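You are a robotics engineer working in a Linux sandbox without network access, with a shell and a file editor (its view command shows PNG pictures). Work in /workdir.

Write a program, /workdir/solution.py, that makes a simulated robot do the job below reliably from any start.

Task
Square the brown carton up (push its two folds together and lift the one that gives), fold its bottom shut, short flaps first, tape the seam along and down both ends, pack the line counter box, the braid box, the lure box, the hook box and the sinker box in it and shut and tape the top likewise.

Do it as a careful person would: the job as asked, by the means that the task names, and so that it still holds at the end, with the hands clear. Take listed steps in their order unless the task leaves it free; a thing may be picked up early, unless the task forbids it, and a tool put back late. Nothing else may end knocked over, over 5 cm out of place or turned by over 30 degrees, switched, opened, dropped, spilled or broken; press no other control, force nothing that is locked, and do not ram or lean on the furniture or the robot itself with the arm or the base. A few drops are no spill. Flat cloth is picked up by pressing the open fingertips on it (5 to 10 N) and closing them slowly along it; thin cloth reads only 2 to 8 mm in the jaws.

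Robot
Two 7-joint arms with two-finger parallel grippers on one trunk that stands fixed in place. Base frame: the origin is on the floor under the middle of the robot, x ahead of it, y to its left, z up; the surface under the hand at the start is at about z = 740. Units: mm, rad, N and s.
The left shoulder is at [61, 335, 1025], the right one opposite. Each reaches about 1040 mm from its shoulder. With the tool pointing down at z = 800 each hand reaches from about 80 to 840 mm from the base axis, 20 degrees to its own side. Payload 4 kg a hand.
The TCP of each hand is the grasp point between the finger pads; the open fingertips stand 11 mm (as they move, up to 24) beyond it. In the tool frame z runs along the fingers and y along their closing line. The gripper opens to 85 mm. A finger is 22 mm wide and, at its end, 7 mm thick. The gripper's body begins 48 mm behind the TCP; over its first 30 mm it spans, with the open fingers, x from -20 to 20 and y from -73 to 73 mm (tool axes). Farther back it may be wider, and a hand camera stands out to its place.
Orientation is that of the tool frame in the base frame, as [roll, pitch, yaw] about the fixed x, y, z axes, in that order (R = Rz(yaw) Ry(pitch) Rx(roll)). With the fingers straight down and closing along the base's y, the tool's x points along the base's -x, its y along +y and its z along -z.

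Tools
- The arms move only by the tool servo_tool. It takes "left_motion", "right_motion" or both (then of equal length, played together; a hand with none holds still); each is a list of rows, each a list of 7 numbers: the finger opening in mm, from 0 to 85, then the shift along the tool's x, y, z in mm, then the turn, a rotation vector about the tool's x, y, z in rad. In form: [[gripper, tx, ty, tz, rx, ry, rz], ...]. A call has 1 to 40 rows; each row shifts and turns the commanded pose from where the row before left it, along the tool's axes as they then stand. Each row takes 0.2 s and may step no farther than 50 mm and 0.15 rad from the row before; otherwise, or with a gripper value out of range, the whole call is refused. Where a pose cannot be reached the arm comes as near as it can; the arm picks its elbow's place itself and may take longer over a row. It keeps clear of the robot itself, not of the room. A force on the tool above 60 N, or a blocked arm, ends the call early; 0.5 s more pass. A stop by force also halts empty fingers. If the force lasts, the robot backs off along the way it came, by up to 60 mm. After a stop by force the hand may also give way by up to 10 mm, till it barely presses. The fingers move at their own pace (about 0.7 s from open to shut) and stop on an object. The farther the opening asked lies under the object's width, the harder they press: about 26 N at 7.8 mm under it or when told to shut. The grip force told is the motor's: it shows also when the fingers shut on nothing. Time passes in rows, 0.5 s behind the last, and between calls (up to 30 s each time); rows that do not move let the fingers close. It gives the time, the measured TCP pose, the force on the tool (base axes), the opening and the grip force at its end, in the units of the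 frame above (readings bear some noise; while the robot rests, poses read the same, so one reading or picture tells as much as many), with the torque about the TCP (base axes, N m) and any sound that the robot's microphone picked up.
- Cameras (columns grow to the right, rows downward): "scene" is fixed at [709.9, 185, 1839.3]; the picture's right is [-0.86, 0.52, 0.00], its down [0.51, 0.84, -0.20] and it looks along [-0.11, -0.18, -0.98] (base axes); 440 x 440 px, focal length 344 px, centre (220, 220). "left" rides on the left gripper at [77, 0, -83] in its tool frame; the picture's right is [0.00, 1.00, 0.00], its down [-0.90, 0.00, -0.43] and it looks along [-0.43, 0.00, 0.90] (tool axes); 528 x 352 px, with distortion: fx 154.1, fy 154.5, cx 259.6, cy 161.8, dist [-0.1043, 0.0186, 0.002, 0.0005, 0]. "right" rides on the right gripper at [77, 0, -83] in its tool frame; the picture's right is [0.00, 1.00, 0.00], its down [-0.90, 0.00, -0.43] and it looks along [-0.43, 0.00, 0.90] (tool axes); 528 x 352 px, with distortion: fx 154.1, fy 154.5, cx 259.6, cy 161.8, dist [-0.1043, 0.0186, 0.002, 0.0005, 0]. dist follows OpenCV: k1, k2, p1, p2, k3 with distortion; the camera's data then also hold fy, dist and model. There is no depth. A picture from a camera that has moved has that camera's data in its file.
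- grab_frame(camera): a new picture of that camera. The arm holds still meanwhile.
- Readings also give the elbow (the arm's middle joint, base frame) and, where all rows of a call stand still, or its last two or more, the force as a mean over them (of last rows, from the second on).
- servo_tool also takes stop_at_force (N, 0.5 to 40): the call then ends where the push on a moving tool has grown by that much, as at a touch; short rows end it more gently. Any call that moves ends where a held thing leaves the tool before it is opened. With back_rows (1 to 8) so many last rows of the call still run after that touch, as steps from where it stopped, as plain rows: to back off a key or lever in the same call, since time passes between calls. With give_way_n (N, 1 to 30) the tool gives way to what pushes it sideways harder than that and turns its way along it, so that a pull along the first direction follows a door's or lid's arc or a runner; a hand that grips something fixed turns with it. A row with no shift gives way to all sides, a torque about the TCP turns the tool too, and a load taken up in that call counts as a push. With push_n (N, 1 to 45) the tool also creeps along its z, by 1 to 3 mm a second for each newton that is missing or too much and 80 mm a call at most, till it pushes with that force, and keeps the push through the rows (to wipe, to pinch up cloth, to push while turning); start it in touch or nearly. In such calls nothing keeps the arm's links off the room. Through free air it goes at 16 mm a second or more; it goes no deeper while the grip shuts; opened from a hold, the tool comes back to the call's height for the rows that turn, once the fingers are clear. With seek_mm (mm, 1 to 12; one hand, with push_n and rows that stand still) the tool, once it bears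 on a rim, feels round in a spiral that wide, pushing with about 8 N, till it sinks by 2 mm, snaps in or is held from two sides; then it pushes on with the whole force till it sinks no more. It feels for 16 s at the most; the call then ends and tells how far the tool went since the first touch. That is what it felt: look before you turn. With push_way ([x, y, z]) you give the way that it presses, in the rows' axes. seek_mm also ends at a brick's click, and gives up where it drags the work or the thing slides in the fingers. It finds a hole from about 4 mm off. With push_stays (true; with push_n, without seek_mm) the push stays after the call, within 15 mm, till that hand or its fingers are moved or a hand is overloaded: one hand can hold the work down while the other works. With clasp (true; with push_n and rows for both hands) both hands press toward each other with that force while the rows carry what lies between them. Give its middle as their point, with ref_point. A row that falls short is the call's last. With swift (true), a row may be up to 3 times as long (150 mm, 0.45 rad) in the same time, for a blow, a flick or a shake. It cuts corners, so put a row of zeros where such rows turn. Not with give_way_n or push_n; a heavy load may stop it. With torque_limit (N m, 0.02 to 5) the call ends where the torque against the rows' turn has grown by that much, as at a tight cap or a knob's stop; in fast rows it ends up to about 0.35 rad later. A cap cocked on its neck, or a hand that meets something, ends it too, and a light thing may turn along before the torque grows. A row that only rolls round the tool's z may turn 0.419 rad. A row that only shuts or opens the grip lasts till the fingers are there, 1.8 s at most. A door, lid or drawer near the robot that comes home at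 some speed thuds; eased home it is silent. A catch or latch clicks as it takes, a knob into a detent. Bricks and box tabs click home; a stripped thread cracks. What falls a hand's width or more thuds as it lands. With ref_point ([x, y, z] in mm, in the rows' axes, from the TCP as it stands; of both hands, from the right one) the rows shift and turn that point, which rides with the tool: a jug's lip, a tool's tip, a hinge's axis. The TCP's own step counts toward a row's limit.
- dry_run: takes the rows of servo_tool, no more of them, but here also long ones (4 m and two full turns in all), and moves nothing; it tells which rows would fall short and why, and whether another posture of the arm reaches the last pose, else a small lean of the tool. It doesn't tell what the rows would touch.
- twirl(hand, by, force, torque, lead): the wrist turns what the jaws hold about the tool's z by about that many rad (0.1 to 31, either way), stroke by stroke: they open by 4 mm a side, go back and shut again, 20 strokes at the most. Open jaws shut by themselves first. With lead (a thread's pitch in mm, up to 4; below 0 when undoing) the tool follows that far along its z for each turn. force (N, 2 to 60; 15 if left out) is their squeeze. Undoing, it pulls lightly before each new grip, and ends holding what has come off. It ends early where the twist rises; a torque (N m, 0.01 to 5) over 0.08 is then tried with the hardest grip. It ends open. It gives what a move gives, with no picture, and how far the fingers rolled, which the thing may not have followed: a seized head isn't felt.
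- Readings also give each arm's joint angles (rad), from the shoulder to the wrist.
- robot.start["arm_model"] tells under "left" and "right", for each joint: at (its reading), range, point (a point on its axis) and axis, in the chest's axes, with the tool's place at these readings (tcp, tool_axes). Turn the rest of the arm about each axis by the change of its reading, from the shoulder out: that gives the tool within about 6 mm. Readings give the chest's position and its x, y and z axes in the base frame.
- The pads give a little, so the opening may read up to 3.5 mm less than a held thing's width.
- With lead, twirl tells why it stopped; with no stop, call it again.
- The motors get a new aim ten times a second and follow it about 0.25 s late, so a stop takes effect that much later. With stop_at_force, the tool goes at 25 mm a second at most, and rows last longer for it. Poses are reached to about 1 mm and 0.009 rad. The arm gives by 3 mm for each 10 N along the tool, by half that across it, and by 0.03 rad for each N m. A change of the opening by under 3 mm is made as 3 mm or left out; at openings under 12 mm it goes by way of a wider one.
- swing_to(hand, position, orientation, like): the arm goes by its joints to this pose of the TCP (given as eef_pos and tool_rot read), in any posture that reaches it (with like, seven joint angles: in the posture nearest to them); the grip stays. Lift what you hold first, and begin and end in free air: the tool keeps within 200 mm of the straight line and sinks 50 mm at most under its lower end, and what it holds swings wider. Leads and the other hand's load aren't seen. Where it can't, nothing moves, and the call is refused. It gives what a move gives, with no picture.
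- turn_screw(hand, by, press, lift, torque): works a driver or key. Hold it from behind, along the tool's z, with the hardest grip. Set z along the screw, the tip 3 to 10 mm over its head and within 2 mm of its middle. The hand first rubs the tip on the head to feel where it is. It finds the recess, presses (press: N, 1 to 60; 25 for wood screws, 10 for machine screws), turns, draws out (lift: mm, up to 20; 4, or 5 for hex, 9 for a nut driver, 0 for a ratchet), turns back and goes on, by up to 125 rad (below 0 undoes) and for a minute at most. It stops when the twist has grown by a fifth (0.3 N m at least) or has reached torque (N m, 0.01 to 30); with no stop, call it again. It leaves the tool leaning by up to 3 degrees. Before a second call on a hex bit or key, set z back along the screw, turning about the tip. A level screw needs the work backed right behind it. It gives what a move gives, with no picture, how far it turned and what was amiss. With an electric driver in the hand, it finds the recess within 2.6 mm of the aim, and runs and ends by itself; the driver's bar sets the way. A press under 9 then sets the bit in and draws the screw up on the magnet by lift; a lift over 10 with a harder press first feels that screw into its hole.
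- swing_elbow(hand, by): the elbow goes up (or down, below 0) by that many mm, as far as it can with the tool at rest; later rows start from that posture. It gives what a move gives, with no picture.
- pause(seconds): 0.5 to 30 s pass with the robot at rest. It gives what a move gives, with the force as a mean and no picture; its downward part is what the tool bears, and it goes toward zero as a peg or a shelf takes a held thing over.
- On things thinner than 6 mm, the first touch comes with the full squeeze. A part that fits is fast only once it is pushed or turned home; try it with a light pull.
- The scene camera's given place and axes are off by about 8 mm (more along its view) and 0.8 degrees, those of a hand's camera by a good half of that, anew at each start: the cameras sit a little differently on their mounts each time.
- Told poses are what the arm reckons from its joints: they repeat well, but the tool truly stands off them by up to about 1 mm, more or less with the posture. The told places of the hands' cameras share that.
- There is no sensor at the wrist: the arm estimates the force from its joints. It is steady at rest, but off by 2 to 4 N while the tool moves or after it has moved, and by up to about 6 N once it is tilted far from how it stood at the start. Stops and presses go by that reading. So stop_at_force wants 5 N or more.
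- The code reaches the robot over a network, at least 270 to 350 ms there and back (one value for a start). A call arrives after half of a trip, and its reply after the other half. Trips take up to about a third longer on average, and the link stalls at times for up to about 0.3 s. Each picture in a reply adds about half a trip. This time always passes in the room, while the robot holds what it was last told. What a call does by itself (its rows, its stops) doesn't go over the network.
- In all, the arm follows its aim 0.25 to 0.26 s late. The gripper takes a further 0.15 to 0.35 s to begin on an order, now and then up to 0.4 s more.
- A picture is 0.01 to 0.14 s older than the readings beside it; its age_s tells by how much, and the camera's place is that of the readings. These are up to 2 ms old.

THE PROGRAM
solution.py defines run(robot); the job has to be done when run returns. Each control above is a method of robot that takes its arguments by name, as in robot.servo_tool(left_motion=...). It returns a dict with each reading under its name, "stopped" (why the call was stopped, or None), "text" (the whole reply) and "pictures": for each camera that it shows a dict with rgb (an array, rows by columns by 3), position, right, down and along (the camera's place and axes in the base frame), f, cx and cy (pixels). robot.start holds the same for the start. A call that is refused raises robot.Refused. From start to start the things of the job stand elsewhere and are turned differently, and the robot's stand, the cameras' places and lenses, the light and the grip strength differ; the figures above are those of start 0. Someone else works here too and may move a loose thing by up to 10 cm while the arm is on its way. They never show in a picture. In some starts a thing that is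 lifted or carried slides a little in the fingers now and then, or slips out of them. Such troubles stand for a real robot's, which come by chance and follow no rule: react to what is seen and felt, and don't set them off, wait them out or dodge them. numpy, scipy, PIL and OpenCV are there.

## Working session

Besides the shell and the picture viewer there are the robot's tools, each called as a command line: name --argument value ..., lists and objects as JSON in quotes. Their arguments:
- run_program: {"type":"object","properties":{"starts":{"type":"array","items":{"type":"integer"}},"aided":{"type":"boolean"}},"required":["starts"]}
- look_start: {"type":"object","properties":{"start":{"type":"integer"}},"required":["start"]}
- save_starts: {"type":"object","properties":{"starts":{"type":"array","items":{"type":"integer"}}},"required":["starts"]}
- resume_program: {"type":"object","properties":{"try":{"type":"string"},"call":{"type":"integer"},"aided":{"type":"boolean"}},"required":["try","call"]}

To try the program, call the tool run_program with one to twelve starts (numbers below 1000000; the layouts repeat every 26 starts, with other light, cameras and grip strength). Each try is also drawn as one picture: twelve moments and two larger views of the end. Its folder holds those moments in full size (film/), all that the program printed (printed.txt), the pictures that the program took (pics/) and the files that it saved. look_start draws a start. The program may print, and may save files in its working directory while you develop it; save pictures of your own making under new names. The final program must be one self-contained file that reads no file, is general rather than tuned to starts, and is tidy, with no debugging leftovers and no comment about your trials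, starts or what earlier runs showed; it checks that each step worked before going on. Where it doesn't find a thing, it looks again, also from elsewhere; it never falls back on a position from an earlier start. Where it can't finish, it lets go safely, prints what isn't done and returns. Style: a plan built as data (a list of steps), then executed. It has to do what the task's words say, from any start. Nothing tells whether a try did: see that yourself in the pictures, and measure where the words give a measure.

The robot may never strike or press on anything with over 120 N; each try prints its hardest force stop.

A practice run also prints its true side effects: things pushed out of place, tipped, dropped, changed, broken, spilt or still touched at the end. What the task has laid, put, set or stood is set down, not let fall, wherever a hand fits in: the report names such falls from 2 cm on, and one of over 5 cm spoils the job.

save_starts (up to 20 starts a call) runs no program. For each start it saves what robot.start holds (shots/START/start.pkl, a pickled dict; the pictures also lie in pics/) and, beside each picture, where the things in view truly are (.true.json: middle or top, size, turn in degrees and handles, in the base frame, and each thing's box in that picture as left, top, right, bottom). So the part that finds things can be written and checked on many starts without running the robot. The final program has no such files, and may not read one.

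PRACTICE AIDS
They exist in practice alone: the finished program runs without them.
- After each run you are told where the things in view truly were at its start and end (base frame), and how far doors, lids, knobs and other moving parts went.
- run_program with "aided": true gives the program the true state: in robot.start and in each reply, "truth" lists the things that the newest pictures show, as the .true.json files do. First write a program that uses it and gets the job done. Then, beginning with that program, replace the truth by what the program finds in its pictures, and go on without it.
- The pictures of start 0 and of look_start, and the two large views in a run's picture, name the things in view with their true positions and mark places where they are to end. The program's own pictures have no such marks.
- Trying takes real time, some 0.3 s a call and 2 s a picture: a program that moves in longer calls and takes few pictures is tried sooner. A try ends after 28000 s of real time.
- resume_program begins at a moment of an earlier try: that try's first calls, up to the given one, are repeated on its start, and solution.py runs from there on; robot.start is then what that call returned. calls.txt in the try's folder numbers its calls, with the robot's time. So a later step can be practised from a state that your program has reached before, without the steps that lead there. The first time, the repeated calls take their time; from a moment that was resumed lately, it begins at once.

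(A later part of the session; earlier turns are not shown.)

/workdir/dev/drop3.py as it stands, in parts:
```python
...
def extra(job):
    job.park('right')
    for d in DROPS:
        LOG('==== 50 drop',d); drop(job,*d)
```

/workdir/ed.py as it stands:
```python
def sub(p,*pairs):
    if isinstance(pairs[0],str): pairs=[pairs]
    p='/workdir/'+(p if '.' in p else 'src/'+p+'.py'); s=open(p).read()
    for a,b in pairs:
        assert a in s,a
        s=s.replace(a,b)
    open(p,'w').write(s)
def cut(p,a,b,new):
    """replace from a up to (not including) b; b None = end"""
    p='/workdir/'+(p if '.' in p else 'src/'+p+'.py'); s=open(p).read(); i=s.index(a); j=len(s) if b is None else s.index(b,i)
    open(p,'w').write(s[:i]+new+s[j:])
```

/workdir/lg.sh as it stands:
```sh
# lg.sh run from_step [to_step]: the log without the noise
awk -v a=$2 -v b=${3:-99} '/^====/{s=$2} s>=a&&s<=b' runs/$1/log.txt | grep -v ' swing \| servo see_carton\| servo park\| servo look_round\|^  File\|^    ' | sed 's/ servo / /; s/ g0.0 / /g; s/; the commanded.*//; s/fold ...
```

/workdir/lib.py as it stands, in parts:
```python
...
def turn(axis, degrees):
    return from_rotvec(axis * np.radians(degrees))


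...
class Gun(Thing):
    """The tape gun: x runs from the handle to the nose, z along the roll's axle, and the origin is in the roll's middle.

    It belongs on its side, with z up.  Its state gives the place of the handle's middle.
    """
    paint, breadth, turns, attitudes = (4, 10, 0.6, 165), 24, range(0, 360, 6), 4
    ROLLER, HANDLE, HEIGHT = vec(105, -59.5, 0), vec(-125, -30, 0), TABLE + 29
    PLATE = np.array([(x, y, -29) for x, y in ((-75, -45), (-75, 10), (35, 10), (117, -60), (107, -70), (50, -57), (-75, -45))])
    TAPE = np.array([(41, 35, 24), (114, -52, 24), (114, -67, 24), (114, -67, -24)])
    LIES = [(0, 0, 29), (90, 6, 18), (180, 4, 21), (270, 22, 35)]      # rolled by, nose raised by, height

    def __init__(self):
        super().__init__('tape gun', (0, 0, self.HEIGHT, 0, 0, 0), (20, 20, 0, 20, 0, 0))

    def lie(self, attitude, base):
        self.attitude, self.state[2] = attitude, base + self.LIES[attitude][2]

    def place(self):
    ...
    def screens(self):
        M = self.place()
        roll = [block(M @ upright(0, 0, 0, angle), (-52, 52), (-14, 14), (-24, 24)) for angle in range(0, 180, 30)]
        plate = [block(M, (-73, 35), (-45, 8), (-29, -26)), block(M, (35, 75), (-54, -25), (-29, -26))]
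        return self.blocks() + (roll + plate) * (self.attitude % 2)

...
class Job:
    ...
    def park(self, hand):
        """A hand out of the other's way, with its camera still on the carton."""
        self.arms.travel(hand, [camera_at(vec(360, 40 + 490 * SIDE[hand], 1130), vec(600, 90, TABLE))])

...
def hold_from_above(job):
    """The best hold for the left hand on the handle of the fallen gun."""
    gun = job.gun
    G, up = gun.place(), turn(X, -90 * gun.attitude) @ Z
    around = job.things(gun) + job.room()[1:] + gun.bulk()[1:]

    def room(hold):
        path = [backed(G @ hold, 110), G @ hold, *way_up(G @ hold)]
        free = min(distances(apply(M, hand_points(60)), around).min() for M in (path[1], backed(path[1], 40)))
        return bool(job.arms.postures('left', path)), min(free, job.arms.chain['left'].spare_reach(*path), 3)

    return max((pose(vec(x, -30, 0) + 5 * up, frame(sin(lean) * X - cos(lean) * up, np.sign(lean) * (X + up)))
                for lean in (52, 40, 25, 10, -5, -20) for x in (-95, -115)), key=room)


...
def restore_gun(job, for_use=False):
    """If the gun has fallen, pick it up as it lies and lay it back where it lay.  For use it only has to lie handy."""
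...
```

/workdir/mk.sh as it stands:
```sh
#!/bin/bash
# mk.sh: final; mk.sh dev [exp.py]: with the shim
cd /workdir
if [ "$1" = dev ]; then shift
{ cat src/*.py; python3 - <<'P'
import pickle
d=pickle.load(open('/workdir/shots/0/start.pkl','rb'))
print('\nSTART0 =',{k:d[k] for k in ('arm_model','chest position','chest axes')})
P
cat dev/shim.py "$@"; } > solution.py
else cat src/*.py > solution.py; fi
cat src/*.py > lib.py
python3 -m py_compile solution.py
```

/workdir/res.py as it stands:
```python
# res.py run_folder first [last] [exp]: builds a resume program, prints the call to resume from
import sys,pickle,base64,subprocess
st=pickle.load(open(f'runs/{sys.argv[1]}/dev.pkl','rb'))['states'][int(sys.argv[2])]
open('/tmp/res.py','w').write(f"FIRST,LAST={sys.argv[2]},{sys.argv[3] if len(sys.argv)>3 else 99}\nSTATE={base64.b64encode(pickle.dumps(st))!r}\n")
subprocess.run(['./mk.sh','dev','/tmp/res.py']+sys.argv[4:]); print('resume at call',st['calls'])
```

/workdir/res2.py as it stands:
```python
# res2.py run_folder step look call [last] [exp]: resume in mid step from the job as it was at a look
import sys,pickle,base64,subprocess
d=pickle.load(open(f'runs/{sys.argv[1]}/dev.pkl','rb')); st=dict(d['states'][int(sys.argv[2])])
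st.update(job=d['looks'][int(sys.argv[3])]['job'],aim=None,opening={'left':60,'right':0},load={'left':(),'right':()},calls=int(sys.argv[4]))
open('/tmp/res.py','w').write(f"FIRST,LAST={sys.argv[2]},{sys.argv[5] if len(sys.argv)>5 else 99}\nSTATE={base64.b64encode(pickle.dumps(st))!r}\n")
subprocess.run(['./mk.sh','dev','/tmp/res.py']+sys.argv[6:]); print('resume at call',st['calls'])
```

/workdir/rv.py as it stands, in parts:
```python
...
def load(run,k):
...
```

```bash
cd /workdir && bash lg.sh 070_start554 16 | cut -c1-200 | head -90
```

```text
==== 16 tape the top
  SEE tape gun att3 #0  5s a56 27 [ 883.8  317.   310.5] err [ 5.6 -1.  -0.5  0.5 90. ]
607 1322s approach L 820 392 814 F -0 -1 2 g60.1  
  SEE tape gun att3 #1  0s a59 65 [ 882.3  318.7  310.4] err [ 3.5 -1.8 -0.5  0.4 90. ]
610 1325s lift_gun L 853 353 798 F -0 -2 1 g60.1  
611 1328s lift_gun L 887 313 783 F 2 -2 2 g60.1  
612 1331s lift_gun L 887 313 783 F 1 0 -1 g34.1  
  SEE held #2 tape gun None 38 68 None
614 1337s lift_gun L 808 406 932 F 1 0 -3 g34.1  
616 1363s regrip_gun L 522 -3 1121 F -1 -3 -5 g34.1  
618 1366s pass_gun R 520 -248 1173 F 0 1 -5 g85.1  
619 1370s pass_gun R 520 -161 1157 F 3 -2 -7 g85.1  
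620 1373s pass_gun R 520 -161 1157 F 3 -2 -6 g53.9  
621 1376s let_go L 520 -4 1121 F 0 -3 0 g85.1  
  SEE held #3 tape gun None 12 0 None
623 1384s pass_gun L 521 145 1142 F 0 -2 2 g85.1  
624 1389s regrip_gun R 520 -161 1156 F 2 0 -7 g53.9  
626 1391s pass_gun L 565 103 1208 F -2 -0 1 g85.1  
627 1398s pass_gun L 525 -22 1136 F -2 -0 -0 g85.1  
628 1400s pass_gun L 529 -22 1137 F 1 -4 -1 g23.1  
629 1404s let_go R 516 -159 1156 F 0 -0 -5 g85.1  
  SEE held #4 tape gun [-1.9 -1.1  1.8 -1.1  0.4 -1.2] 63 33 None
631 1409s pass_gun R 520 -250 1173 F 1 -1 -6 g85.1  
635 1418s lay_gun_down L 843 191 924 F -0 0 2 g23.1  
  SEE held #5 tape gun [-2.3 -0.2  2.  -1.4  0.1 -1. ] 71 55 None
637 1423s lay_gun_down L 907 120 780 F -2 0 3 g23.1  
638 1424s lay_gun_down L 909 118 772 F -0 -1 3 g23.1  
639 1428s let_go L 909 118 772 F -0 1 3 g60.1  
640 1430s lay_gun_down L 851 182 839 F 0 1 2 g60.1  
  SEE tape gun #6  0s a64 75 [889.1 138.9 -47.9] err [ 5.1 -0.4  0.   0.1  0. ]
  SEE carton #7  2s a0.68  606 123 104 | 93 89 51 72 53 err [ 0.6 -0.4 -0. ] | 0 1 -2 -16 -0 tilt 0 BAD
652 1451s hold_flaps R 599 162 931 F 2 1 -4  
653 1454s hold_flaps R 601 162 860 F 2 -1 5  
  SEE carton #8  2s a0.66  606 122 104 | 92 90 85 81 89 err [ 0.1 -0.4  0.2] | -1 -0 -0 -9 -1 tilt 0 
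658 1461s approach L 851 181 840 F 0 0 3 g60.1  
  SEE tape gun #9  0s a64 72 [888.9 138.9 -47.9] err [ 5.  -0.6  0.   0.1  0. ]
661 1465s lift_gun L 880 149 806 F 0 -0 2 g60.1  
662 1467s lift_gun L 909 117 772 F 0 -1 0 g60.1  
663 1470s lift_gun L 908 117 773 F 2 -1 3 g23.1  
  SEE held #10 tape gun [-2.1 -0.6  2.4 -1.6 -0.  -0.7] 73 57 None
665 1477s lift_gun L 842 191 923 F 1 0 -2 g23.1  
667 1482s take_gun L 647 -61 1022 F 1 4 -1 g23.1  
  SEE held #11 tape gun [ 0.4  0.9  4.5 -1.9  0.5 -0.2] 65 22 None
  SEE carton #12  0s a0.55  605 123 104 | 92 91 85 82 90 err [ 1.1 -0.  -0.2] | -1 1 -1 -8 -1 tilt 0 
672 1493s run_tape L 622 30 1059 F -0 2 10 g23.1   heard: rip, snap, rip, rip, rip
673 1496s run_tape R 470 131 883 F 1 0 -4  
674 1504s run_tape L 551 328 1004 F 2 -2 7 g22.9   heard: rip, rip, rip, rip, rip
675 1507s run_tape R 601 60 879 F 3 2 -2  
676 1510s run_tape R 601 60 860 F -2 -2 9  
  SEE carton #13  0s a0.46  606 124 104 | 92 90 87 82 90 err [ 0.1 -0.6  0.1] | -0 0 -3 -8 -0 tilt 0 
680 1519s run_tape L 543 368 941 F -1 5 -1 g22.9   heard: rip, rip, rip, snap, rip, rip
681 1521s run_tape L 546 349 956 F -1 6 -2 g22.9   heard: snap
682 1524s run_tape L 540 372 1013 F -0 2 -1 g22.9  
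684 1530s lay_gun_down L 842 190 923 F -0 -0 -2 g22.9  
  SEE held #14 tape gun [-1.7 -0.8  1.4 -2.2  0.5 -1.7] 69 55 None
686 1535s lay_gun_down L 906 117 780 F 1 1 -4 g22.9  
687 1536s lay_gun_down L 908 115 773 F -0 -1 0 g22.9  
688 1539s let_go L 908 115 772 F -2 -1 1 g60.5  
689 1541s lay_gun_down L 851 178 842 F 1 1 2 g60.5  
  SEE tape gun #15  0s a64 69 [888.8 135.9 -48.8] err [ 5.  -0.6  0.  -0.8  0. ]
692 1545s tape_seam R 489 93 938 F 3 -0 -4  
694 1549s taped L 513 395 868 F -1 -1 -0 g60.5  
696 1553s taped R 646 -162 869 F -0 -2 -4  
  SEE carton #16  0s a0.47  606 124 104 | 92 91 88 78 90 err [ 1.1 -0.7  0.1] | -1 1 -2 -12 -0 tilt 0 BAD
==== 17 push the tape gun back to its place
==== 18 take the hands away
702 1560s clear_hands L 512 394 868 F 1 -1 0 g85.1 R 647 -161 870 F -0 -2 -4 g84.7  
```

View /workdir/runs/070_start554/film.png

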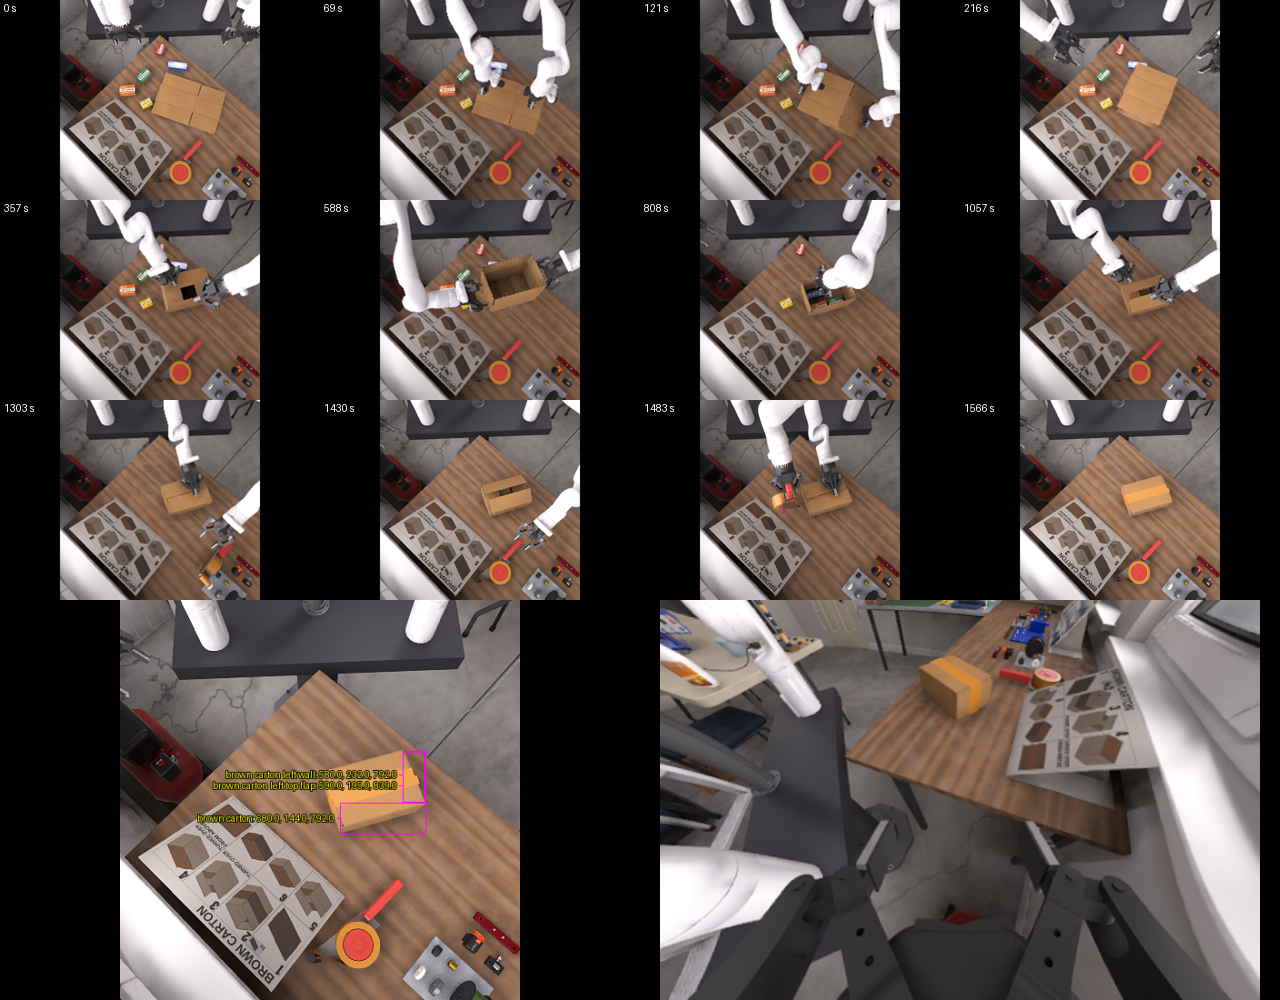

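```bash
cd /workdir && mkdir -p bak/src_0103d && cp src/* bak/src_0103d/ && cat > /tmp/d.py <<'P'
DROPS=[(830,220,868,-50,-4,85),(800,260,875,-30,0,100),(800,260,875,-70,-6,90)]
GUN_OVERRIDE=False
P
python res.py 069_start560 17 16 dev/drop3.py /tmp/d.py; bash lg.sh 069_start560 16 | grep "SEE tape" | head -3
```

```text
resume at call 578
  SEE tape gun #97  0s a71 55 [919.9 180.3 -48.4] err [ 3.3 -0.4  0.  -0.4  0. ]
  SEE tape gun #103  0s a71 48 [920.3 179.3 -48.4] err [ 3.6 -0.1  0.  -0.4  0. ]
```

resume_program --try "069_start560" --call 578 --aided true

```text
start 560: the program ran to its end; ended at 1507 s after 99 calls; force stops 0; side effects: none; picture: runs/071_start560/film.png
truly, at the start (base frame, mm): line counter box middle [555.0, -229.0, 760.0], turned -145.0 degrees; brown carton inside top [669.0, 204.0, 818.0], turned -137.0 degrees; braid box middle [681.0, -118.0, 758.0], turned 84.0 degrees; lure box middle [352.0, -39.0, 754.0], turned -10.0 degrees; hook box middle [414.0, 124.0, 752.0], turned -145.0 degrees; sinker box middle [473.0, -170.0, 754.0], turned 142.0 degrees; brown carton back bottom flap middle [529.0, 135.0, 751.0], turned to 0.0 degrees (shut 90.0, open 0.0); brown carton front bottom flap middle [639.0, 237.0, 742.0], turned to 0.0 degrees (shut 90.0, open 0.0); brown carton left bottom flap middle [667.0, 258.0, 748.0], turned to 0.0 degrees (shut 90.0, open 0.0); brown carton back wall middle [589.0, 70.0, 751.0], turned to 178.0 degrees (shut 90.0, open 0.0); brown carton left wall middle [725.0, 195.0, 748.0], turned to 2.0 degrees (shut 90.0, open 0.0); brown carton back top flap middle [650.0, 5.0, 751.0], turned to 0.0 degrees (shut 90.0, open 0.0); brown carton front top flap middle [760.0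, 106.0, 742.0], turned to 0.0 degrees (shut 90.0, open 0.0); brown carton left top flap middle [783.0, 133.0, 748.0], turned to 0.0 degrees (shut 90.0, open 0.0)
truly, at the end (base frame, mm): brown carton middle [666.0, 125.0, 792.0], turned -77.0 degrees; brown carton back top flap middle [556.0, 92.0, 843.0], turned to 90.2 degrees (shut 90.0, open 0.0); brown carton back wall middle [519.0, 83.0, 792.0], turned to 92.5 degrees (shut 90.0, open 0.0); brown carton left top flap middle [577.0, 176.0, 839.0], turned to 90.0 degrees (shut 90.0, open 0.0); brown carton right top flap middle [608.0, 32.0, 839.0], turned to 90.0 degrees (shut 90.0, open 0.0); brown carton front top flap middle [629.0, 116.0, 843.0], turned to 90.3 degrees (shut 90.0, open 0.0); brown carton left wall middle [566.0, 213.0, 792.0], turned to 87.5 degrees (shut 90.0, open 0.0); brown carton right wall middle [618.0, -5.0, 792.0], turned to 87.5 degrees (shut 90.0, open 0.0); red tape gun middle [686.0, 212.0, 827.0], turned -62.0 degrees
truly, parts that move: brown carton back bottom flap turns from 90 (shut) to 0 (open) degrees: 0 at the start, -2.4 to 90.3 on the way, 90 at the end; brown carton front bottom flap turns from 90 (shut) to 0 (open) degrees: 0 at the start, 0 to 90.3 on the way, 90 at the end; brown carton left bottom flap turns from 90 (shut) to 0 (open) degrees: 0 at the start, 0 to 135.4 on the way, 89.7 at the end; brown carton back wall turns from 90 (shut) to 0 (open) degrees: 178 at the start, 45 to 178 on the way, 92.5 at the end; brown carton left wall turns from 90 (shut) to 0 (open) degrees: 2 at the start, 2 to 135 on the way, 87.5 at the end; brown carton back top flap turns from 90 (shut) to 0 (open) degrees: 0 at the start, -3.6 to 90.6 on the way, 90.2 at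 the end; brown carton front top flap turns from 90 (shut) to 0 (open) degrees: 0 at the start, 0 to 90.3 on the way, 90.3 at the end; brown carton left top flap turns from 90 (shut) to 0 (open) degrees: 0 at the start, 0 to 128.3 on the way, 90 at the end
FAILED step -1 Trouble('the tape gun is not to be seen')
```

```bash
cd /workdir && cut -c1-260 runs/071_start560/log.txt | sed 's/q\[[^]]*\]//g' | head -90
```

```text
580 1263s servo park R 371 -425 1020 F 1 -2 2 g0.0   
==== 50 drop (830, 220, 868, -50, -4, 85)
582 1267s servo approach L 883 222 844 F -0 -0 -3 g60.0   
  SEE tape gun #0  0s a72 60 [920.4 179.3 -48.4] err [ 3.6  0.   0.  -0.4  0. ]
585 1270s servo lift_gun L 912 189 810 F -0 2 -2 g60.0   
586 1272s servo lift_gun L 941 156 777 F -0 1 0 g60.0   
587 1276s servo lift_gun L 941 156 777 F 0 2 2 g21.9   
  SEE held #1 tape gun [-2.9  0.4 -0.6 -2.1 -0.2  0.2] 76 48 None
589 1282s servo lift_gun L 874 231 926 F -2 1 -3 g21.9   
591 1285s servo take_gun L 764 286 954 F -0 3 -5 g21.9   
  SEE held #2 tape gun [-2.2 -0.9  1.  -2.1 -0.7  0.3] 61 60 None
594 1287s servo drop L 765 286 953 F -1 3 -5 g21.9   
595 1293s servo drop L 766 285 842 F -2 4 -3 g21.9   STOP 17 stopped in row 16 (left hand): the force on the tool changed
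596 1296s servo let_go L 766 285 843 F -2 4 0 g85.2   
597 1298s servo drop L 704 298 982 F 0 2 -2 g85.2   
599 1303s servo drop L 701 515 957 F -1 3 -2 g85.2   
601 1307s servo drop R 703 -78 956 F -0 -2 1 g0.0   
606 1313s servo park R 371 -425 1019 F -1 -3 1 g0.0   
  SEE tape gun att0 #4  12s a67 39 [ 789.5  366.5  303. ] err [ 2.9 -0.1  0.  -1.   0. ]
  gun truth att 0 fit 0 [788. 369. 769. -56.] {'name': 'red tape gun', 'centre': [854.0, 301.0, 769.0], 'size': [307.0, 125.0, 58.0], 'yaw': -56.0, 'tilt': 0, 'foot_top_z': [740.0, 798.0], 'handles': [[788.0, 369.0, 769.0]]}
611 1330s servo approach L 760 415 843 F -2 3 0 g60.4   
  SEE tape gun #5  0s a67 52 [ 789.3  366.1  303.2] err [ 3.2 -0.5  0.  -0.8  0. ]
614 1333s servo lift_gun L 783 378 808 F 1 1 -2 g60.4   
615 1336s servo lift_gun L 806 341 774 F 0 1 -0 g60.4   
616 1339s servo lift_gun L 806 341 774 F 1 2 -0 g21.9   
  SEE held #6 tape gun [-1.5  0.7  0.5 -2.1 -0.4 -0.3] 72 60 None
618 1345s servo lift_gun L 750 424 925 F 0 2 -6 g21.9   
620 1347s servo lay_gun_down L 871 232 925 F -1 3 -5 g21.9   
  SEE held #7 tape gun [-1.7  1.1  0.3 -1.8  0.1 -0.1] 75 59 None
622 1353s servo lay_gun_down L 939 161 784 F -0 3 -4 g21.9   
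623 1355s servo lay_gun_down L 941 159 775 F 0 2 -5 g21.9   
624 1357s servo let_go L 941 159 776 F 0 1 -2 g60.9   
625 1360s servo lay_gun_down L 882 222 842 F -0 2 0 g60.9   
  SEE tape gun #8  0s a71 59 [920.5 181.7 -48.3] err [ 3.5 -1.1  0.  -0.3  0. ]
==== 50 drop (800, 260, 875, -30, 0, 100)
629 1363s servo approach L 883 223 843 F -0 3 0 g60.9   
  SEE tape gun #9  0s a71 56 [920.5 181.7 -48.3] err [ 3.5 -1.1  0.  -0.3  0. ]
632 1366s servo lift_gun L 913 191 809 F 0 2 -1 g60.9   
633 1368s servo lift_gun L 942 159 776 F 2 2 0 g60.9   
634 1371s servo lift_gun L 941 159 776 F 2 2 -0 g21.9   
  SEE held #10 tape gun [-2.4  0.1 -0.3 -1.9 -0.5 -0.4] 75 53 None
636 1377s servo lift_gun L 873 233 925 F 0 1 -4 g21.9   
638 1381s servo take_gun L 717 306 966 F -1 5 -6 g21.9   
  SEE held #11 tape gun [-1.9 -0.3  1.  -1.9 -0.6 -0.4] 68 37 None
641 1383s servo drop L 717 306 965 F -1 5 -6 g21.9   
642 1387s servo drop L 717 308 900 F -2 3 -7 g21.9   STOP 17 stopped in row 10 (left hand): the force on the tool changed
643 1390s servo let_go L 718 307 901 F -3 4 -3 g85.2   
644 1392s servo drop L 658 299 988 F 0 3 -5 g85.2   
646 1398s servo drop L 670 555 958 F -0 1 1 g85.2   
648 1402s servo drop R 672 -36 956 F 1 -0 1 g0.0   
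653 1407s servo park R 370 -425 1021 F 2 -1 4 g0.0   
  SEE tape gun att0 #13 FAIL 23s a13 4 [676.2 296.6 -30.5] err [  -9.7   42.5 -139.    31.5   90. ]
  gun truth att 3 fit 144 [663. 255. 775. -62.] {'name': 'red tape gun', 'centre': [686.0, 212.0, 827.0], 'size': [307.0, 125.0, 58.0], 'yaw': -62.0, 'tilt': 90, 'foot_top_z': [671.0, 983.0], 'handles': [[663.0, 255.0, 908.0]]}
658 1433s servo see L 508 552 986 F 0 3 -1 g85.2   
660 1437s servo see R 511 -37 984 F -0 -2 2 g0.0   
  SEE tape gun att0 #14 FAIL 28s a13 4 [676.2 296.6 -30.5] err [  -9.7   42.5 -139.    31.5   90. ]
  gun truth att 3 fit 144 [663. 255. 775. -62.] {'name': 'red tape gun', 'centre': [686.0, 212.0, 827.0], 'size': [307.0, 125.0, 58.0], 'yaw': -62.0, 'tilt': 90, 'foot_top_z': [671.0, 983.0], 'handles': [[663.0, 255.0, 908.0]]}
665 1469s servo see L 438 486 984 F -0 2 -1 g85.2   
667 1472s servo see R 439 30 984 F -0 -2 -0 g0.0   
  SEE tape gun att0 #15 FAIL 28s a11 2 [676.2 296.6 -30.5] err [  -9.7   42.5 -139.    31.5   90. ]
  gun truth att 3 fit 144 [663. 255. 775. -62.] {'name': 'red tape gun', 'centre': [686.0, 212.0, 827.0], 'size': [307.0, 125.0, 58.0], 'yaw': -62.0, 'tilt': 90, 'foot_top_z': [671.0, 983.0], 'handles': [[663.0, 255.0, 908.0]]}
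672 1503s servo see L 369 415 982 F 2 3 -2 g85.2   
674 1506s servo see R 370 101 984 F 0 -3 -2 g0.0   
  SEE tape gun att0 #16 FAIL 30s a10 3 [676.2 296.6 -30.5] err [  -9.7   42.5 -139.    31.5   90. ]
  gun truth att 3 fit 144 [663. 255. 775. -62.] {'name': 'red tape gun', 'centre': [686.0, 212.0, 827.0], 'size': [307.0, 125.0, 58.0], 'yaw': -62.0, 'tilt': 90, 'foot_top_z': [671.0, 983.0], 'handles': [[663.0, 255.0, 908.0]]}
Traceback (most recent call last):
  File "solution.py", line 2431, in run
    extra(job); print('done',Dev.step)
    ~~~~~^^^^^
  File "solution.py", line 2467, in extra
    LOG('==== 50 drop',d); drop(job,*d)
                           ~~~~^^^^^^^^
  File "solution.py", line 2463, in drop
    restore_gun(job)
    ~~~~~~~~~~~^^^^^
  File "solution.py", line 1814, in restore_gun
    job.see(gun, HANDS)
    ~~~~~~~^^^^^^^^^^^^
  File "solution.py", line 1113, in see
    raise Trouble('the %s is not to be seen' % thing.name)
<run_path>.Trouble: the tape gun is not to be seen
```

View /workdir/runs/071_start560/film.png

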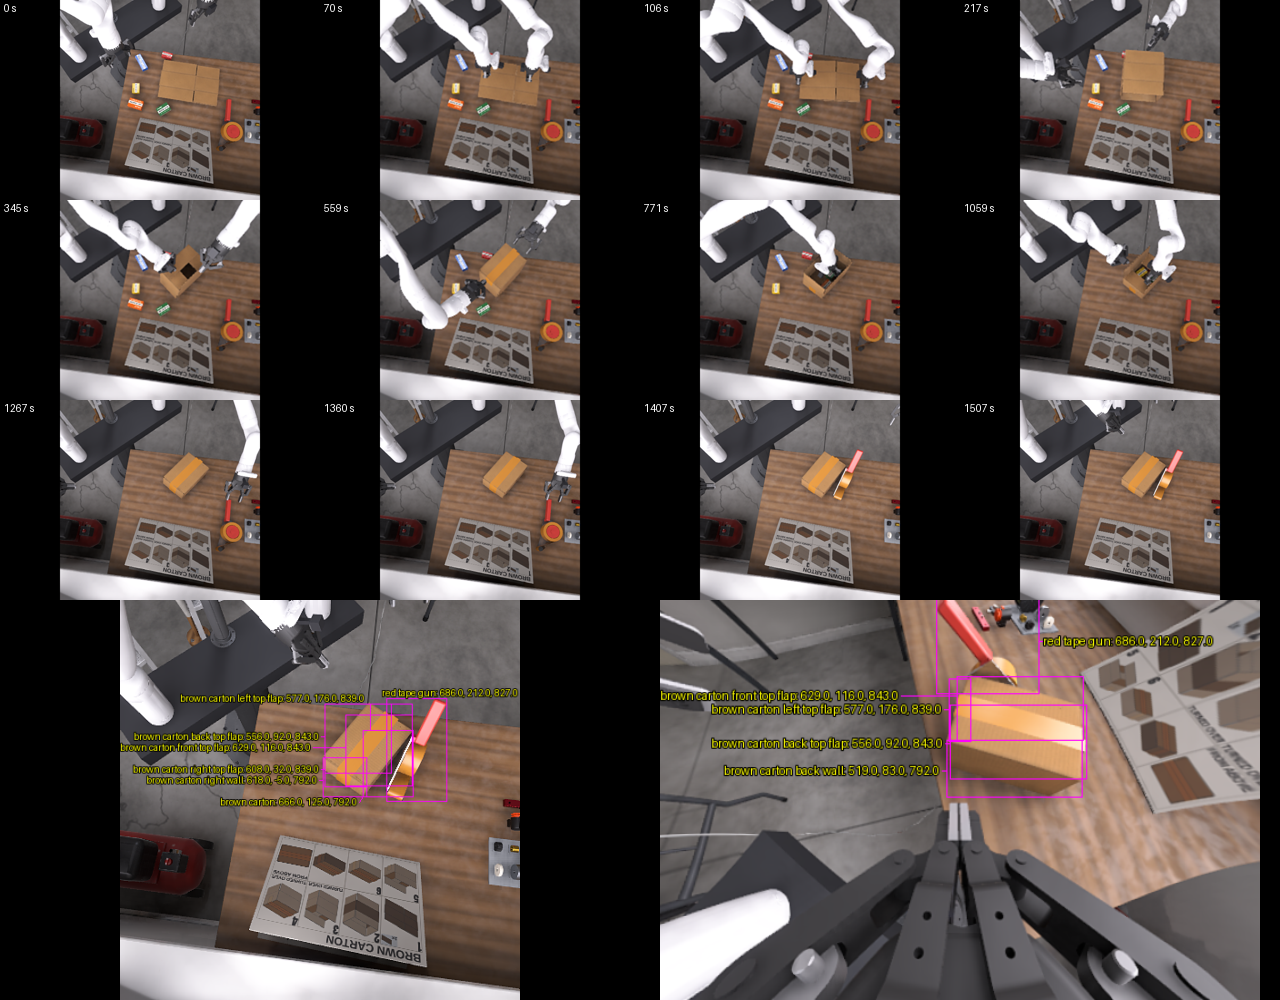

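```bash
cd /workdir && cat t_back.py rv.py && sed -n 150,298p src/40_sight.py
```

```text
from rv import *
run=sys.argv[1]; att=int(sys.argv[2]); ims=[]
for k in map(int,sys.argv[3:]):
    job,V,l=load(run,k); g=job.gun; others=job.things(g,*job.packed); first=g.state.copy(); out=[]
    for a in range(4):
        g.state=first.copy(); g.lie(a,TABLE); m=find(g,V,others); out.append((m,g.state.copy()))
    t=l['truth'].get('red tape gun'); print(k,*['%d:%.0f/%.0f'%(a,100*m[0],100*m[1]) for a,(m,s) in enumerate(out)],out[att][1][:4],t and (t['handles'],t['yaw']))
    g.lie(att,TABLE); g.state=out[att][1]
    for v in V:
        if v.camera=='right' or (v.camera=='scene' and ims and len(ims)<4): continue
        f=4 if v.camera=='scene' else 3; im=draw(v,[g],k=f); c=np.clip(v.pixels(g.place()[:3,3][None])[0]*f,0,1400).astype(int)
        im=np.pad(im,((300,900),(300,900),(0,0))); ims.append(im[c[1]+80:c[1]+580,c[0]+50:c[0]+550])
sheet(ims[:6],3)
# replay of looks: job,views=load(run,k)
import sys,pickle,glob,json,cv2,numpy as np,types,functools
import lib,tools
from lib import *
np.set_printoptions(precision=1,suppress=True,linewidth=200)
_s=open('/workdir/dev/shim.py').read(); exec(_s[_s.index('def restore'):_s.index('_take,_sc')])
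@functools.lru_cache(99)
def data(run):
    run=sorted(glob.glob(f'/workdir/runs/{run}*'))[0]; D=pickle.load(open(run+'/dev.pkl','rb')); P=sorted(glob.glob(run+'/pics/*.png'),key=lambda p:int(p.split('/')[-1].split('_')[0]))
    return D,P[-(max(v[1] for l in D['looks'] for v in l['views'])+1):]
def load(run,k):
    D,P=data(run); l=D['looks'][k]; job=Job(types.SimpleNamespace(start=tools.start(0))); restore(job,l['job'])
    V=[]
    for cam,i,arms in l['views']:
        if len(arms)==14:
            old,arms=arms,[]
            for b in (old[:7],old[7:]):
                M=b[4][0]@pose((0,0,50)); half=apply(inverse(M),b[5][0][:3,3])[1]-4.5
                arms+=b[:4]+b[5:]+[block(M,(-20,20),(-72,72),(-85,-46))]+[block(M,(-20,20),(s*(half-12),s*72),(-46,-15)) for s in (1,-1)]
        assert cam in P[i]; pic=tools.loadpic(P[i]); V.append(View(cam,dict(pic,rgb=pic['rgb']*float(l.get('gain',1))),job.casts[cam],job.mounts,arms)); V[-1].path=P[i]
    return job,V,l
def draw(v,things,others=(),k=2):
    im=cv2.resize(cv2.imread(v.path),None,fx=k,fy=k,interpolation=cv2.INTER_CUBIC)
    for t in things:
        for p in v.pixels(along(wires(t),*v.edge_spots(t,others,3))): cv2.circle(im,tuple(int(x) for x in (p+0.5)*k),1,(255,255,0),-1)
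    return im
def sheet(ims,cols=2,crop=None):
    if crop: ims=[im[crop[1]:crop[3],crop[0]:crop[2]] for im in ims]
    h,w=max(i.shape[0] for i in ims),max(i.shape[1] for i in ims); ims=[np.pad(i,((0,h-i.shape[0]),(0,w-i.shape[1]),(0,0))) for i in ims]; ims+=[ims[0]*0]*(-len(ims)%cols)
    cv2.imwrite('/workdir/v.png',np.vstack([np.hstack(ims[i:i+cols]) for i in range(0,len(ims),cols)]))
def set_arms(job,**qs):
    a=job.arms; a.told=dict(a.told)
    for h,(q,g) in qs.items():
        q=np.array(q)/100; M=a.chain[h].forward(q)[0]; a.aim[h]=M; a.opening[h]=g
        a.told.update({h+'_eef_pos':M[:3,3],h+'_tool_rot':Rotation.from_matrix(M[:3,:3]).as_euler('xyz'),h+'_joint angles':q,h+'_grip_width':g})
def rooms(job,hand,track):
    a=job.arms; o=HANDS[1-HANDS.index(hand)]; out={}
    groups=dict(room=job.room()[:2],leaflet=job.room()[2:3],wall=job.room()[3:],things=job.things(),other=a.body(o))
    for q in track:
        M,J,_=a.chain[hand].forward(q); parts=dict(arm=(np.array([*np.linspace(J[2],J[3],4),*np.linspace(J[3],J[5],7)]),48),hand=(apply(M,hand_points(a.opening[hand])),0))
        if a.load[hand]: parts['load']=(apply(M,outline(a.load[hand],4)),0)
        v=min((distances(p,b).min()-r,n,g) for n,(p,r) in parts.items() for g,b in groups.items())
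        print('%s %.0f %s-%s'%(M[:3,3].round(),*v),end='; ')
    print()
        offsets = np.arange(-reach - 0.5, reach + 0.6, 0.5)
        spots = (pixels[:, None, None] + offsets[:, None, None] * normals[:, None, None]
                 + vec(-1.5, 0, 1.5)[:, None] * (normals[:, ::-1] * (1, -1))[:, None, None])
        steep = np.linalg.norm(sum(sample(slope, spots).mean(axis=2) * normals[:, k, None, None]
                                   for k, slope in enumerate(self.slopes)), axis=-1)
        before, here, after = steep[:, :-2], steep[:, 1:-1], steep[:, 2:]
        clear = here ** 2 / (here ** 2 + 0.03 ** 2) * ((here >= before) & (here > after))
        peak = offsets[1:-1] + 0.25 * (after - before) / np.maximum(2 * here - before - after, 1e-9)
        best = np.arange(len(pixels)), np.argmax(clear * here ** 0.3 * np.exp(-(offsets[1:-1] / reach) ** 2), axis=1)
        return np.clip(peak[best], -reach, reach), clear[best]


def along(segments, number, share):
    return segments[number, 0] + share[:, None] * (segments[number, 1] - segments[number, 0])


def search(thing, views, span, step, turns, others=(), angle=3, across=Y):
    """Shift a thing on a grid, and change one of its angles, to where its edges and its colour show best."""
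    line = np.arange(-span, span + 0.1, step)
    grid = np.array([a * X + b * across for a in line for b in line])
    shifts = (grid @ thing.anchor[:3, :3].T)[:, None]
    colours = [view.painted(thing.paint, thing.label) for view in views]
    first, best = thing.state.copy(), (-np.inf, None)
    for turned in turns:
        thing.state[angle] = first[angle] + turned
        segments, marks = wires(thing), np.zeros(len(shifts))
        for view, colour in zip(views, colours):
            number, share = view.edge_spots(thing, others, 6)
            normals, points = view.normals(segments, number, share), along(segments, number, share)
            direction = np.round(np.degrees(np.arctan2(normals[:, 1], normals[:, 0])) / 22.5).astype(int) % 8
            pixels = view.pixels(points + shifts)
            marks += sum((sample(ridge, pixels[:, direction == k]) - 0.07).sum(axis=1) for k, ridge in enumerate(view.ridge_maps()))
            for weight, spots in zip(thing.colour_weights, view.colour_spots(thing, others)):
                marks += weight * sample(colour, view.pixels(spots + shifts)).sum(axis=1)
        if marks.max() > best[0]:
            best = marks.max(), thing.state + np.pad(grid[marks.argmax()], (0, len(first) - 3))
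    thing.state = best[1]


def refine(things, views, others=(), reaches=(4, 3, 2, 1.5, 1.5), mounts=None):
    """Fit the states of things, and with mounts the cameras' too, to the edges in the pictures."""
    unknowns = [(thing.state, k, spread) for thing in things for k, spread in enumerate(thing.spread) if spread]
    unknowns += [(mounts[name], k, spread) for name in mounts or () for k, spread in enumerate(MOUNT_SPREAD[name])]
    spreads = np.array([spread for _, _, spread in unknowns])
    expected = np.array([values[k] for values, k, _ in unknowns])
    expected[len(unknowns) - 6 * len(mounts or ()):] = 0
    for reach in reaches:
        sights, aims, weights = [], [], []
        for thing in things:
            segments = wires(thing)
            rest = list(others) + [part for other in things if other is not thing for part in other.blocks()]
            for view in views:
                spots = view.edge_spots(thing, rest)
                normals, pixels = view.normals(segments, *spots), view.pixels(along(segments, *spots))
                offsets, clear = view.nearest_edges(pixels, normals, reach)
                sights.append((thing, view, spots, normals))
                aims.append((pixels * normals).sum(axis=1) + offsets)
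                weights.append(clear)

        def across():
            segments = {thing: wires(thing) for thing in things}
            return np.concatenate([(view.pixels(along(segments[thing], *spots)) * normals).sum(axis=1)
                                   for thing, view, spots, normals in sights])

        now, slopes = across(), []
        for values, k, spread in unknowns:
            values[k] += 0.01 * spread
            slopes.append((across() - now) / 0.01)
            values[k] -= 0.01 * spread
        J, misses, step = np.array(slopes).T, np.concatenate(aims) - now, np.zeros(len(unknowns))
        strayed = (np.array([values[k] for values, k, _ in unknowns]) - expected) / spreads
        for _ in range(5):
            weight = np.concatenate(weights) / (1 + ((misses - J @ step) / (0.3 * reach)) ** 2)
            step = np.linalg.solve(J.T @ (J * weight[:, None]) + np.eye(len(step)), J.T @ (weight * misses) - strayed)
        for (values, k, spread), change in zip(unknowns, step):
            values[k] += change * spread


def agreement(thing, views, others=()):
    """The share of a thing's edges that the pictures bear out, and how much its colour stands out there."""
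    segments, edges, colours = wires(thing), [np.zeros(6)], ([np.zeros(2)], [np.zeros(2)])
    for view in views:
        spots = view.edge_spots(thing, others)
        offsets, clear = view.nearest_edges(view.pixels(along(segments, *spots)), view.normals(segments, *spots), 2.5)
        edges.append(clear * np.exp(-offsets ** 2))
        colour = view.painted(thing.paint, thing.label)
        for values, spots in zip(colours, view.colour_spots(thing, others)):
            values.append(sample(colour, view.pixels(spots)))
    return np.concatenate(edges).mean(), np.concatenate(colours[0]).mean() - np.concatenate(colours[1]).mean()


def patches(thing, views, others=()):
    """Places on the table at which the pictures show most of a thing's colour, the likeliest first."""
    x, y = np.mgrid[150:1250:6.0, -550:750:6.0]
    points = np.dstack([x, y, np.full_like(x, thing.state[2] + 8)])
    shown = [view.shows(points, others) & (np.hypot(x, y) < thing.farthest) for view in views]
    colour = sum(sample(view.painted(thing.paint), view.pixels(points)) * mask for view, mask in zip(views, shown))
    colour = colour / (sum(shown) + 0.5)
    heat = blur(colour, thing.breadth / 6) - blur(colour, thing.breadth / 2)
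    heat *= distances(points.reshape(-1, 3) * (1, 1, 0) + TABLE * Z, others).reshape(x.shape) > 15
    peaks = (heat == cv2.dilate(heat, np.ones((9, 9)))) & (heat > max(0.01, 0.15 * heat.max()))
    return points[peaks][np.argsort(-heat[peaks])][:6, :2]


def find(thing, views, others=()):
    """Look for a thing all over the table; gives the agreement at the best place."""
    first = thing.state.copy()
    best = (0, 0), first
    for patch in patches(thing, views, others):
        thing.state = np.r_[patch, first[2], 0, first[4:]]
        search(thing, views, 56, 8, thing.turns, others)
        search(thing, views, 9, 3, range(-6, 7, 2), others)
        refine([thing], views, others)
        marks = agreement(thing, views, others)
        if sum(marks) > sum(best[0]):
            best = marks, thing.state
        if marks[0] > 0.55 and marks[1] > 0.45:
            break
    thing.state = best[1]
    return best[0]


def best_attitude(thing, fit, bases):
    """Fit a thing that fell in each way in which it may lie on these heights; gives the agreement of the best."""
    first, fits = thing.state.copy(), []
    for attitude, base in itertools.product(range(thing.attitudes), bases):
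        thing.state = first.copy()
        thing.lie(attitude, base)
        fits.append((fit(), attitude, base, thing.state))
    marks, attitude, base, thing.state = max(fits, key=lambda entry: 2 * entry[0][0] + entry[0][1])
    thing.lie(attitude, base)
    return marks


def border(view, carton, side, lengths, distances_off):
    """Where the wood of the table ends on one side of the flat carton: a frame whose y points off the wood."""
    warmth, best = np.minimum(view.warmth, 0.4), (-1, None)
    off, lengthwise = np.arange(distances_off[0] - 20, distances_off[1] + 20, 2.0), np.arange(*lengths, 6.0)
    for yaw in range(35, 56):
        M = upright(*carton.state[:2], TABLE, yaw)
        points = apply(M, np.dstack([*np.meshgrid(lengthwise, side * off), np.zeros((len(off), len(lengthwise)))]))
        bare = distances(points.reshape(-1, 3), carton.blocks()).reshape(points.shape[:2]) > 12
        warm, shown = sample(warmth, view.pixels(points)), view.shows(points) & bare
        drop = sum(np.clip(warm[10 - k:-10 - k] - warm[10 + k:k - 10], -0.2, 0.2) for k in (2, 4, 8))
        shown = shown[2:-18] & shown[18:-2]
        marks = (drop * shown).sum(axis=1) / (shown.sum(axis=1) + 15)
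        if marks.max() > best[0]:
            best = marks.max(), M @ upright(0, side * off[10 + marks.argmax()], 0, 90 - 90 * side)
    return best[1]
```

```bash
cd /workdir && python - <<'P'
from ed import *
sub('src/30_things.py',"range(0, 360, 6), 4\n","range(0, 360, 6), 5\n")
sub('src/30_things.py',"(270, 22, 35)]      #","(270, 22, 35), (270, -48.5, 168)]      #")
sub('src/30_things.py',"(roll + plate) * (self.attitude % 2)","(roll + plate) * (self.attitude not in (0, 2))")
sub('src/70_shut.py',"turn(X, -90 * gun.attitude) @ Z","turn(X, -gun.LIES[gun.attitude][0]) @ Z")
sub('t_back.py',"range(4)","range(5)")
sub('dev/drop3.py',"range(4)","range(5)")
P
cat src/*.py > lib.py; python t_back.py 071 4 13 14 15 16; python t_back.py 069_start554 3 109 110;  python t_back.py 071 4 13 14
```

```text
13 0:33/26 1:36/16 2:28/44 3:29/43 4:54/45 [664.7 250.9 908.  299.2] ([[663.0, 255.0, 908.0]], -62.0)
14 0:22/24 1:41/25 2:36/10 3:45/11 4:50/36 [664.4 252.2 908.  299.5] ([[663.0, 255.0, 908.0]], -62.0)
15 0:20/22 1:30/11 2:35/12 3:36/9 4:52/40 [663.4 253.1 908.  299.9] ([[663.0, 255.0, 908.0]], -62.0)
16 0:23/21 1:36/5 2:26/25 3:41/6 4:56/39 [662.9 252.9 908.  300.3] ([[663.0, 255.0, 908.0]], -62.0)
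109 0:28/32 1:29/16 2:26/27 3:56/35 4:28/35 [884.  317.2 775.  310.4] ([[881.0, 321.0, 772.0]], -50.0)
110 0:24/59 1:30/42 2:27/55 3:54/68 4:29/23 [884.5 316.9 775.  310.4] ([[881.0, 321.0, 772.0]], -50.0)
13 0:33/26 1:36/16 2:28/44 3:29/43 4:54/45 [664.7 250.9 908.  299.2] ([[663.0, 255.0, 908.0]], -62.0)
14 0:22/24 1:41/25 2:36/10 3:45/11 4:50/36 [664.4 252.2 908.  299.5] ([[663.0, 255.0, 908.0]], -62.0)
```

```bash
cd /workdir && python - <<'P'
from ed import *
sub('res2.py',"d=pickle.load(open(f'runs/{sys.argv[1]}/dev.pkl','rb')); st=dict(d['states'][int(sys.argv[2])])","D=[pickle.load(open(f'runs/{r}/dev.pkl','rb')) for r in sys.argv[1].split(':')]; d=D[-1]; st=dict(D[0]['states'][int(sys.argv[2])])")
sub('dev/drop3.py',"    job.park('right')\n    for d","    job.park('right'); restore_gun(job)\n    for d")
P
cat > /tmp/d.py <<'P'
DROPS=[(860,300,835,-50,-6,72)]
GUN_OVERRIDE=False
P
python res2.py 069_start560:071_start560 17 13 653 16 dev/drop3.py /tmp/d.py; sed -n 650,656p runs/071_start560/calls.txt
```

```text
resume at call 653
650 1402.7 s grab_frame
651 1403.1 s grab_frame
652 1403.7 s dry_run
653 1406.9 s servo_tool
654 1407.3 s grab_frame
655 1407.8 s grab_frame
656 1408.3 s grab_frame
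```

resume_program --try "071_start560" --call 653 --aided true

```text
start 560: the program ran to its end; ended at 1568 s after 53 calls; force stops 0; side effects: none; picture: runs/072_start560/film.png
truly, at the start (base frame, mm): line counter box middle [555.0, -229.0, 760.0], turned -145.0 degrees; brown carton inside top [669.0, 204.0, 818.0], turned -137.0 degrees; braid box middle [681.0, -118.0, 758.0], turned 84.0 degrees; lure box middle [352.0, -39.0, 754.0], turned -10.0 degrees; hook box middle [414.0, 124.0, 752.0], turned -145.0 degrees; sinker box middle [473.0, -170.0, 754.0], turned 142.0 degrees; brown carton back bottom flap middle [529.0, 135.0, 751.0], turned to 0.0 degrees (shut 90.0, open 0.0); brown carton front bottom flap middle [639.0, 237.0, 742.0], turned to 0.0 degrees (shut 90.0, open 0.0); brown carton left bottom flap middle [667.0, 258.0, 748.0], turned to 0.0 degrees (shut 90.0, open 0.0); brown carton back wall middle [589.0, 70.0, 751.0], turned to 178.0 degrees (shut 90.0, open 0.0); brown carton left wall middle [725.0, 195.0, 748.0], turned to 2.0 degrees (shut 90.0, open 0.0); brown carton back top flap middle [650.0, 5.0, 751.0], turned to 0.0 degrees (shut 90.0, open 0.0); brown carton front top flap middle [760.0, 106.0, 742.0], turned to 0.0 degrees (shut 90.0, open 0.0); brown carton left top flap middle [783.0, 133.0, 748.0], turned to 0.0 degrees (shut 90.0, open 0.0)
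truly, at the end (base frame, mm): brown carton middle [663.0, 126.0, 792.0], turned -75.0 degrees; red tape gun middle [904.0, 183.0, 769.0], turned -63.0 degrees; axle collar middle [1056.0, 227.0, 759.0], turned -45.0 degrees; clip-on line counter middle [1037.0, 318.0, 768.0], turned -135.0 degrees; brass spacer middle [1091.0, 262.0, 756.0], turned -45.0 degrees; felt washer middle [1103.0, 178.0, 764.0], turned -45.0 degrees; counter rail middle [1021.0, 390.0, 752.0], turned -135.0 degrees; brown carton front top flap middle [627.0, 116.0, 843.0], turned to 90.3 degrees (shut 90.0, open 0.0); brake hub middle [1137.0, 212.0, 768.0], turned -45.0 degrees; counter shoe middle [1094.0, 377.0, 751.0], turned -135.0 degrees; braid spool middle [1172.0, 281.0, 790.0], turned -45.0 degrees; brown carton left top flap middle [573.0, 175.0, 839.0], turned to 90.0 degrees (shut 90.0, open 0.0); brown carton right top flap middle [607.0, 32.0, 839.0], turned to 90.0 degrees (shut 90.0, open 0.0); brown carton right wall middle [618.0, -5.0, 792.0], turned to 87.5 degrees (shut 90.0, open 0.0); brown carton back top flap middle [553.0, 90.0, 843.0], turned to 90.2 degrees (shut 90.0, open 0.0); brown carton back wall middle [517.0, 81.0, 792.0], turned to 92.5 degrees (shut 90.0, open 0.0)
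truly, parts that move: brown carton back bottom flap turns from 90 (shut) to 0 (open) degrees: 0 at the start, 0 to 0 on the way, 0 at the end; brown carton front bottom flap turns from 90 (shut) to 0 (open) degrees: 0 at the start, 0 to 90 on the way, 90 at the end; brown carton left bottom flap turns from 90 (shut) to 0 (open) degrees: 0 at the start, 0 to 0 on the way, 0 at the end; brown carton back wall turns from 90 (shut) to 0 (open) degrees: 178 at the start, 92.5 to 178 on the way, 92.5 at the end; brown carton left wall turns from 90 (shut) to 0 (open) degrees: 2 at the start, 2 to 87.5 on the way, 87.5 at the end; brown carton back top flap turns from 90 (shut) to 0 (open) degrees: 0 at the start, 0 to 90.2 on the way, 90.2 at the end; brown carton front top flap turns from 90 (shut) to 0 (open) degrees: 0 at the start, 0 to 90.3 on the way, 90.3 at the end; brown carton left top flap turns from 90 (shut) to 0 (open) degrees: 0 at the start, 0 to 90 on the way, 90 at the end
FAILED step -1 Lost('the left hand has lost what it held')
```

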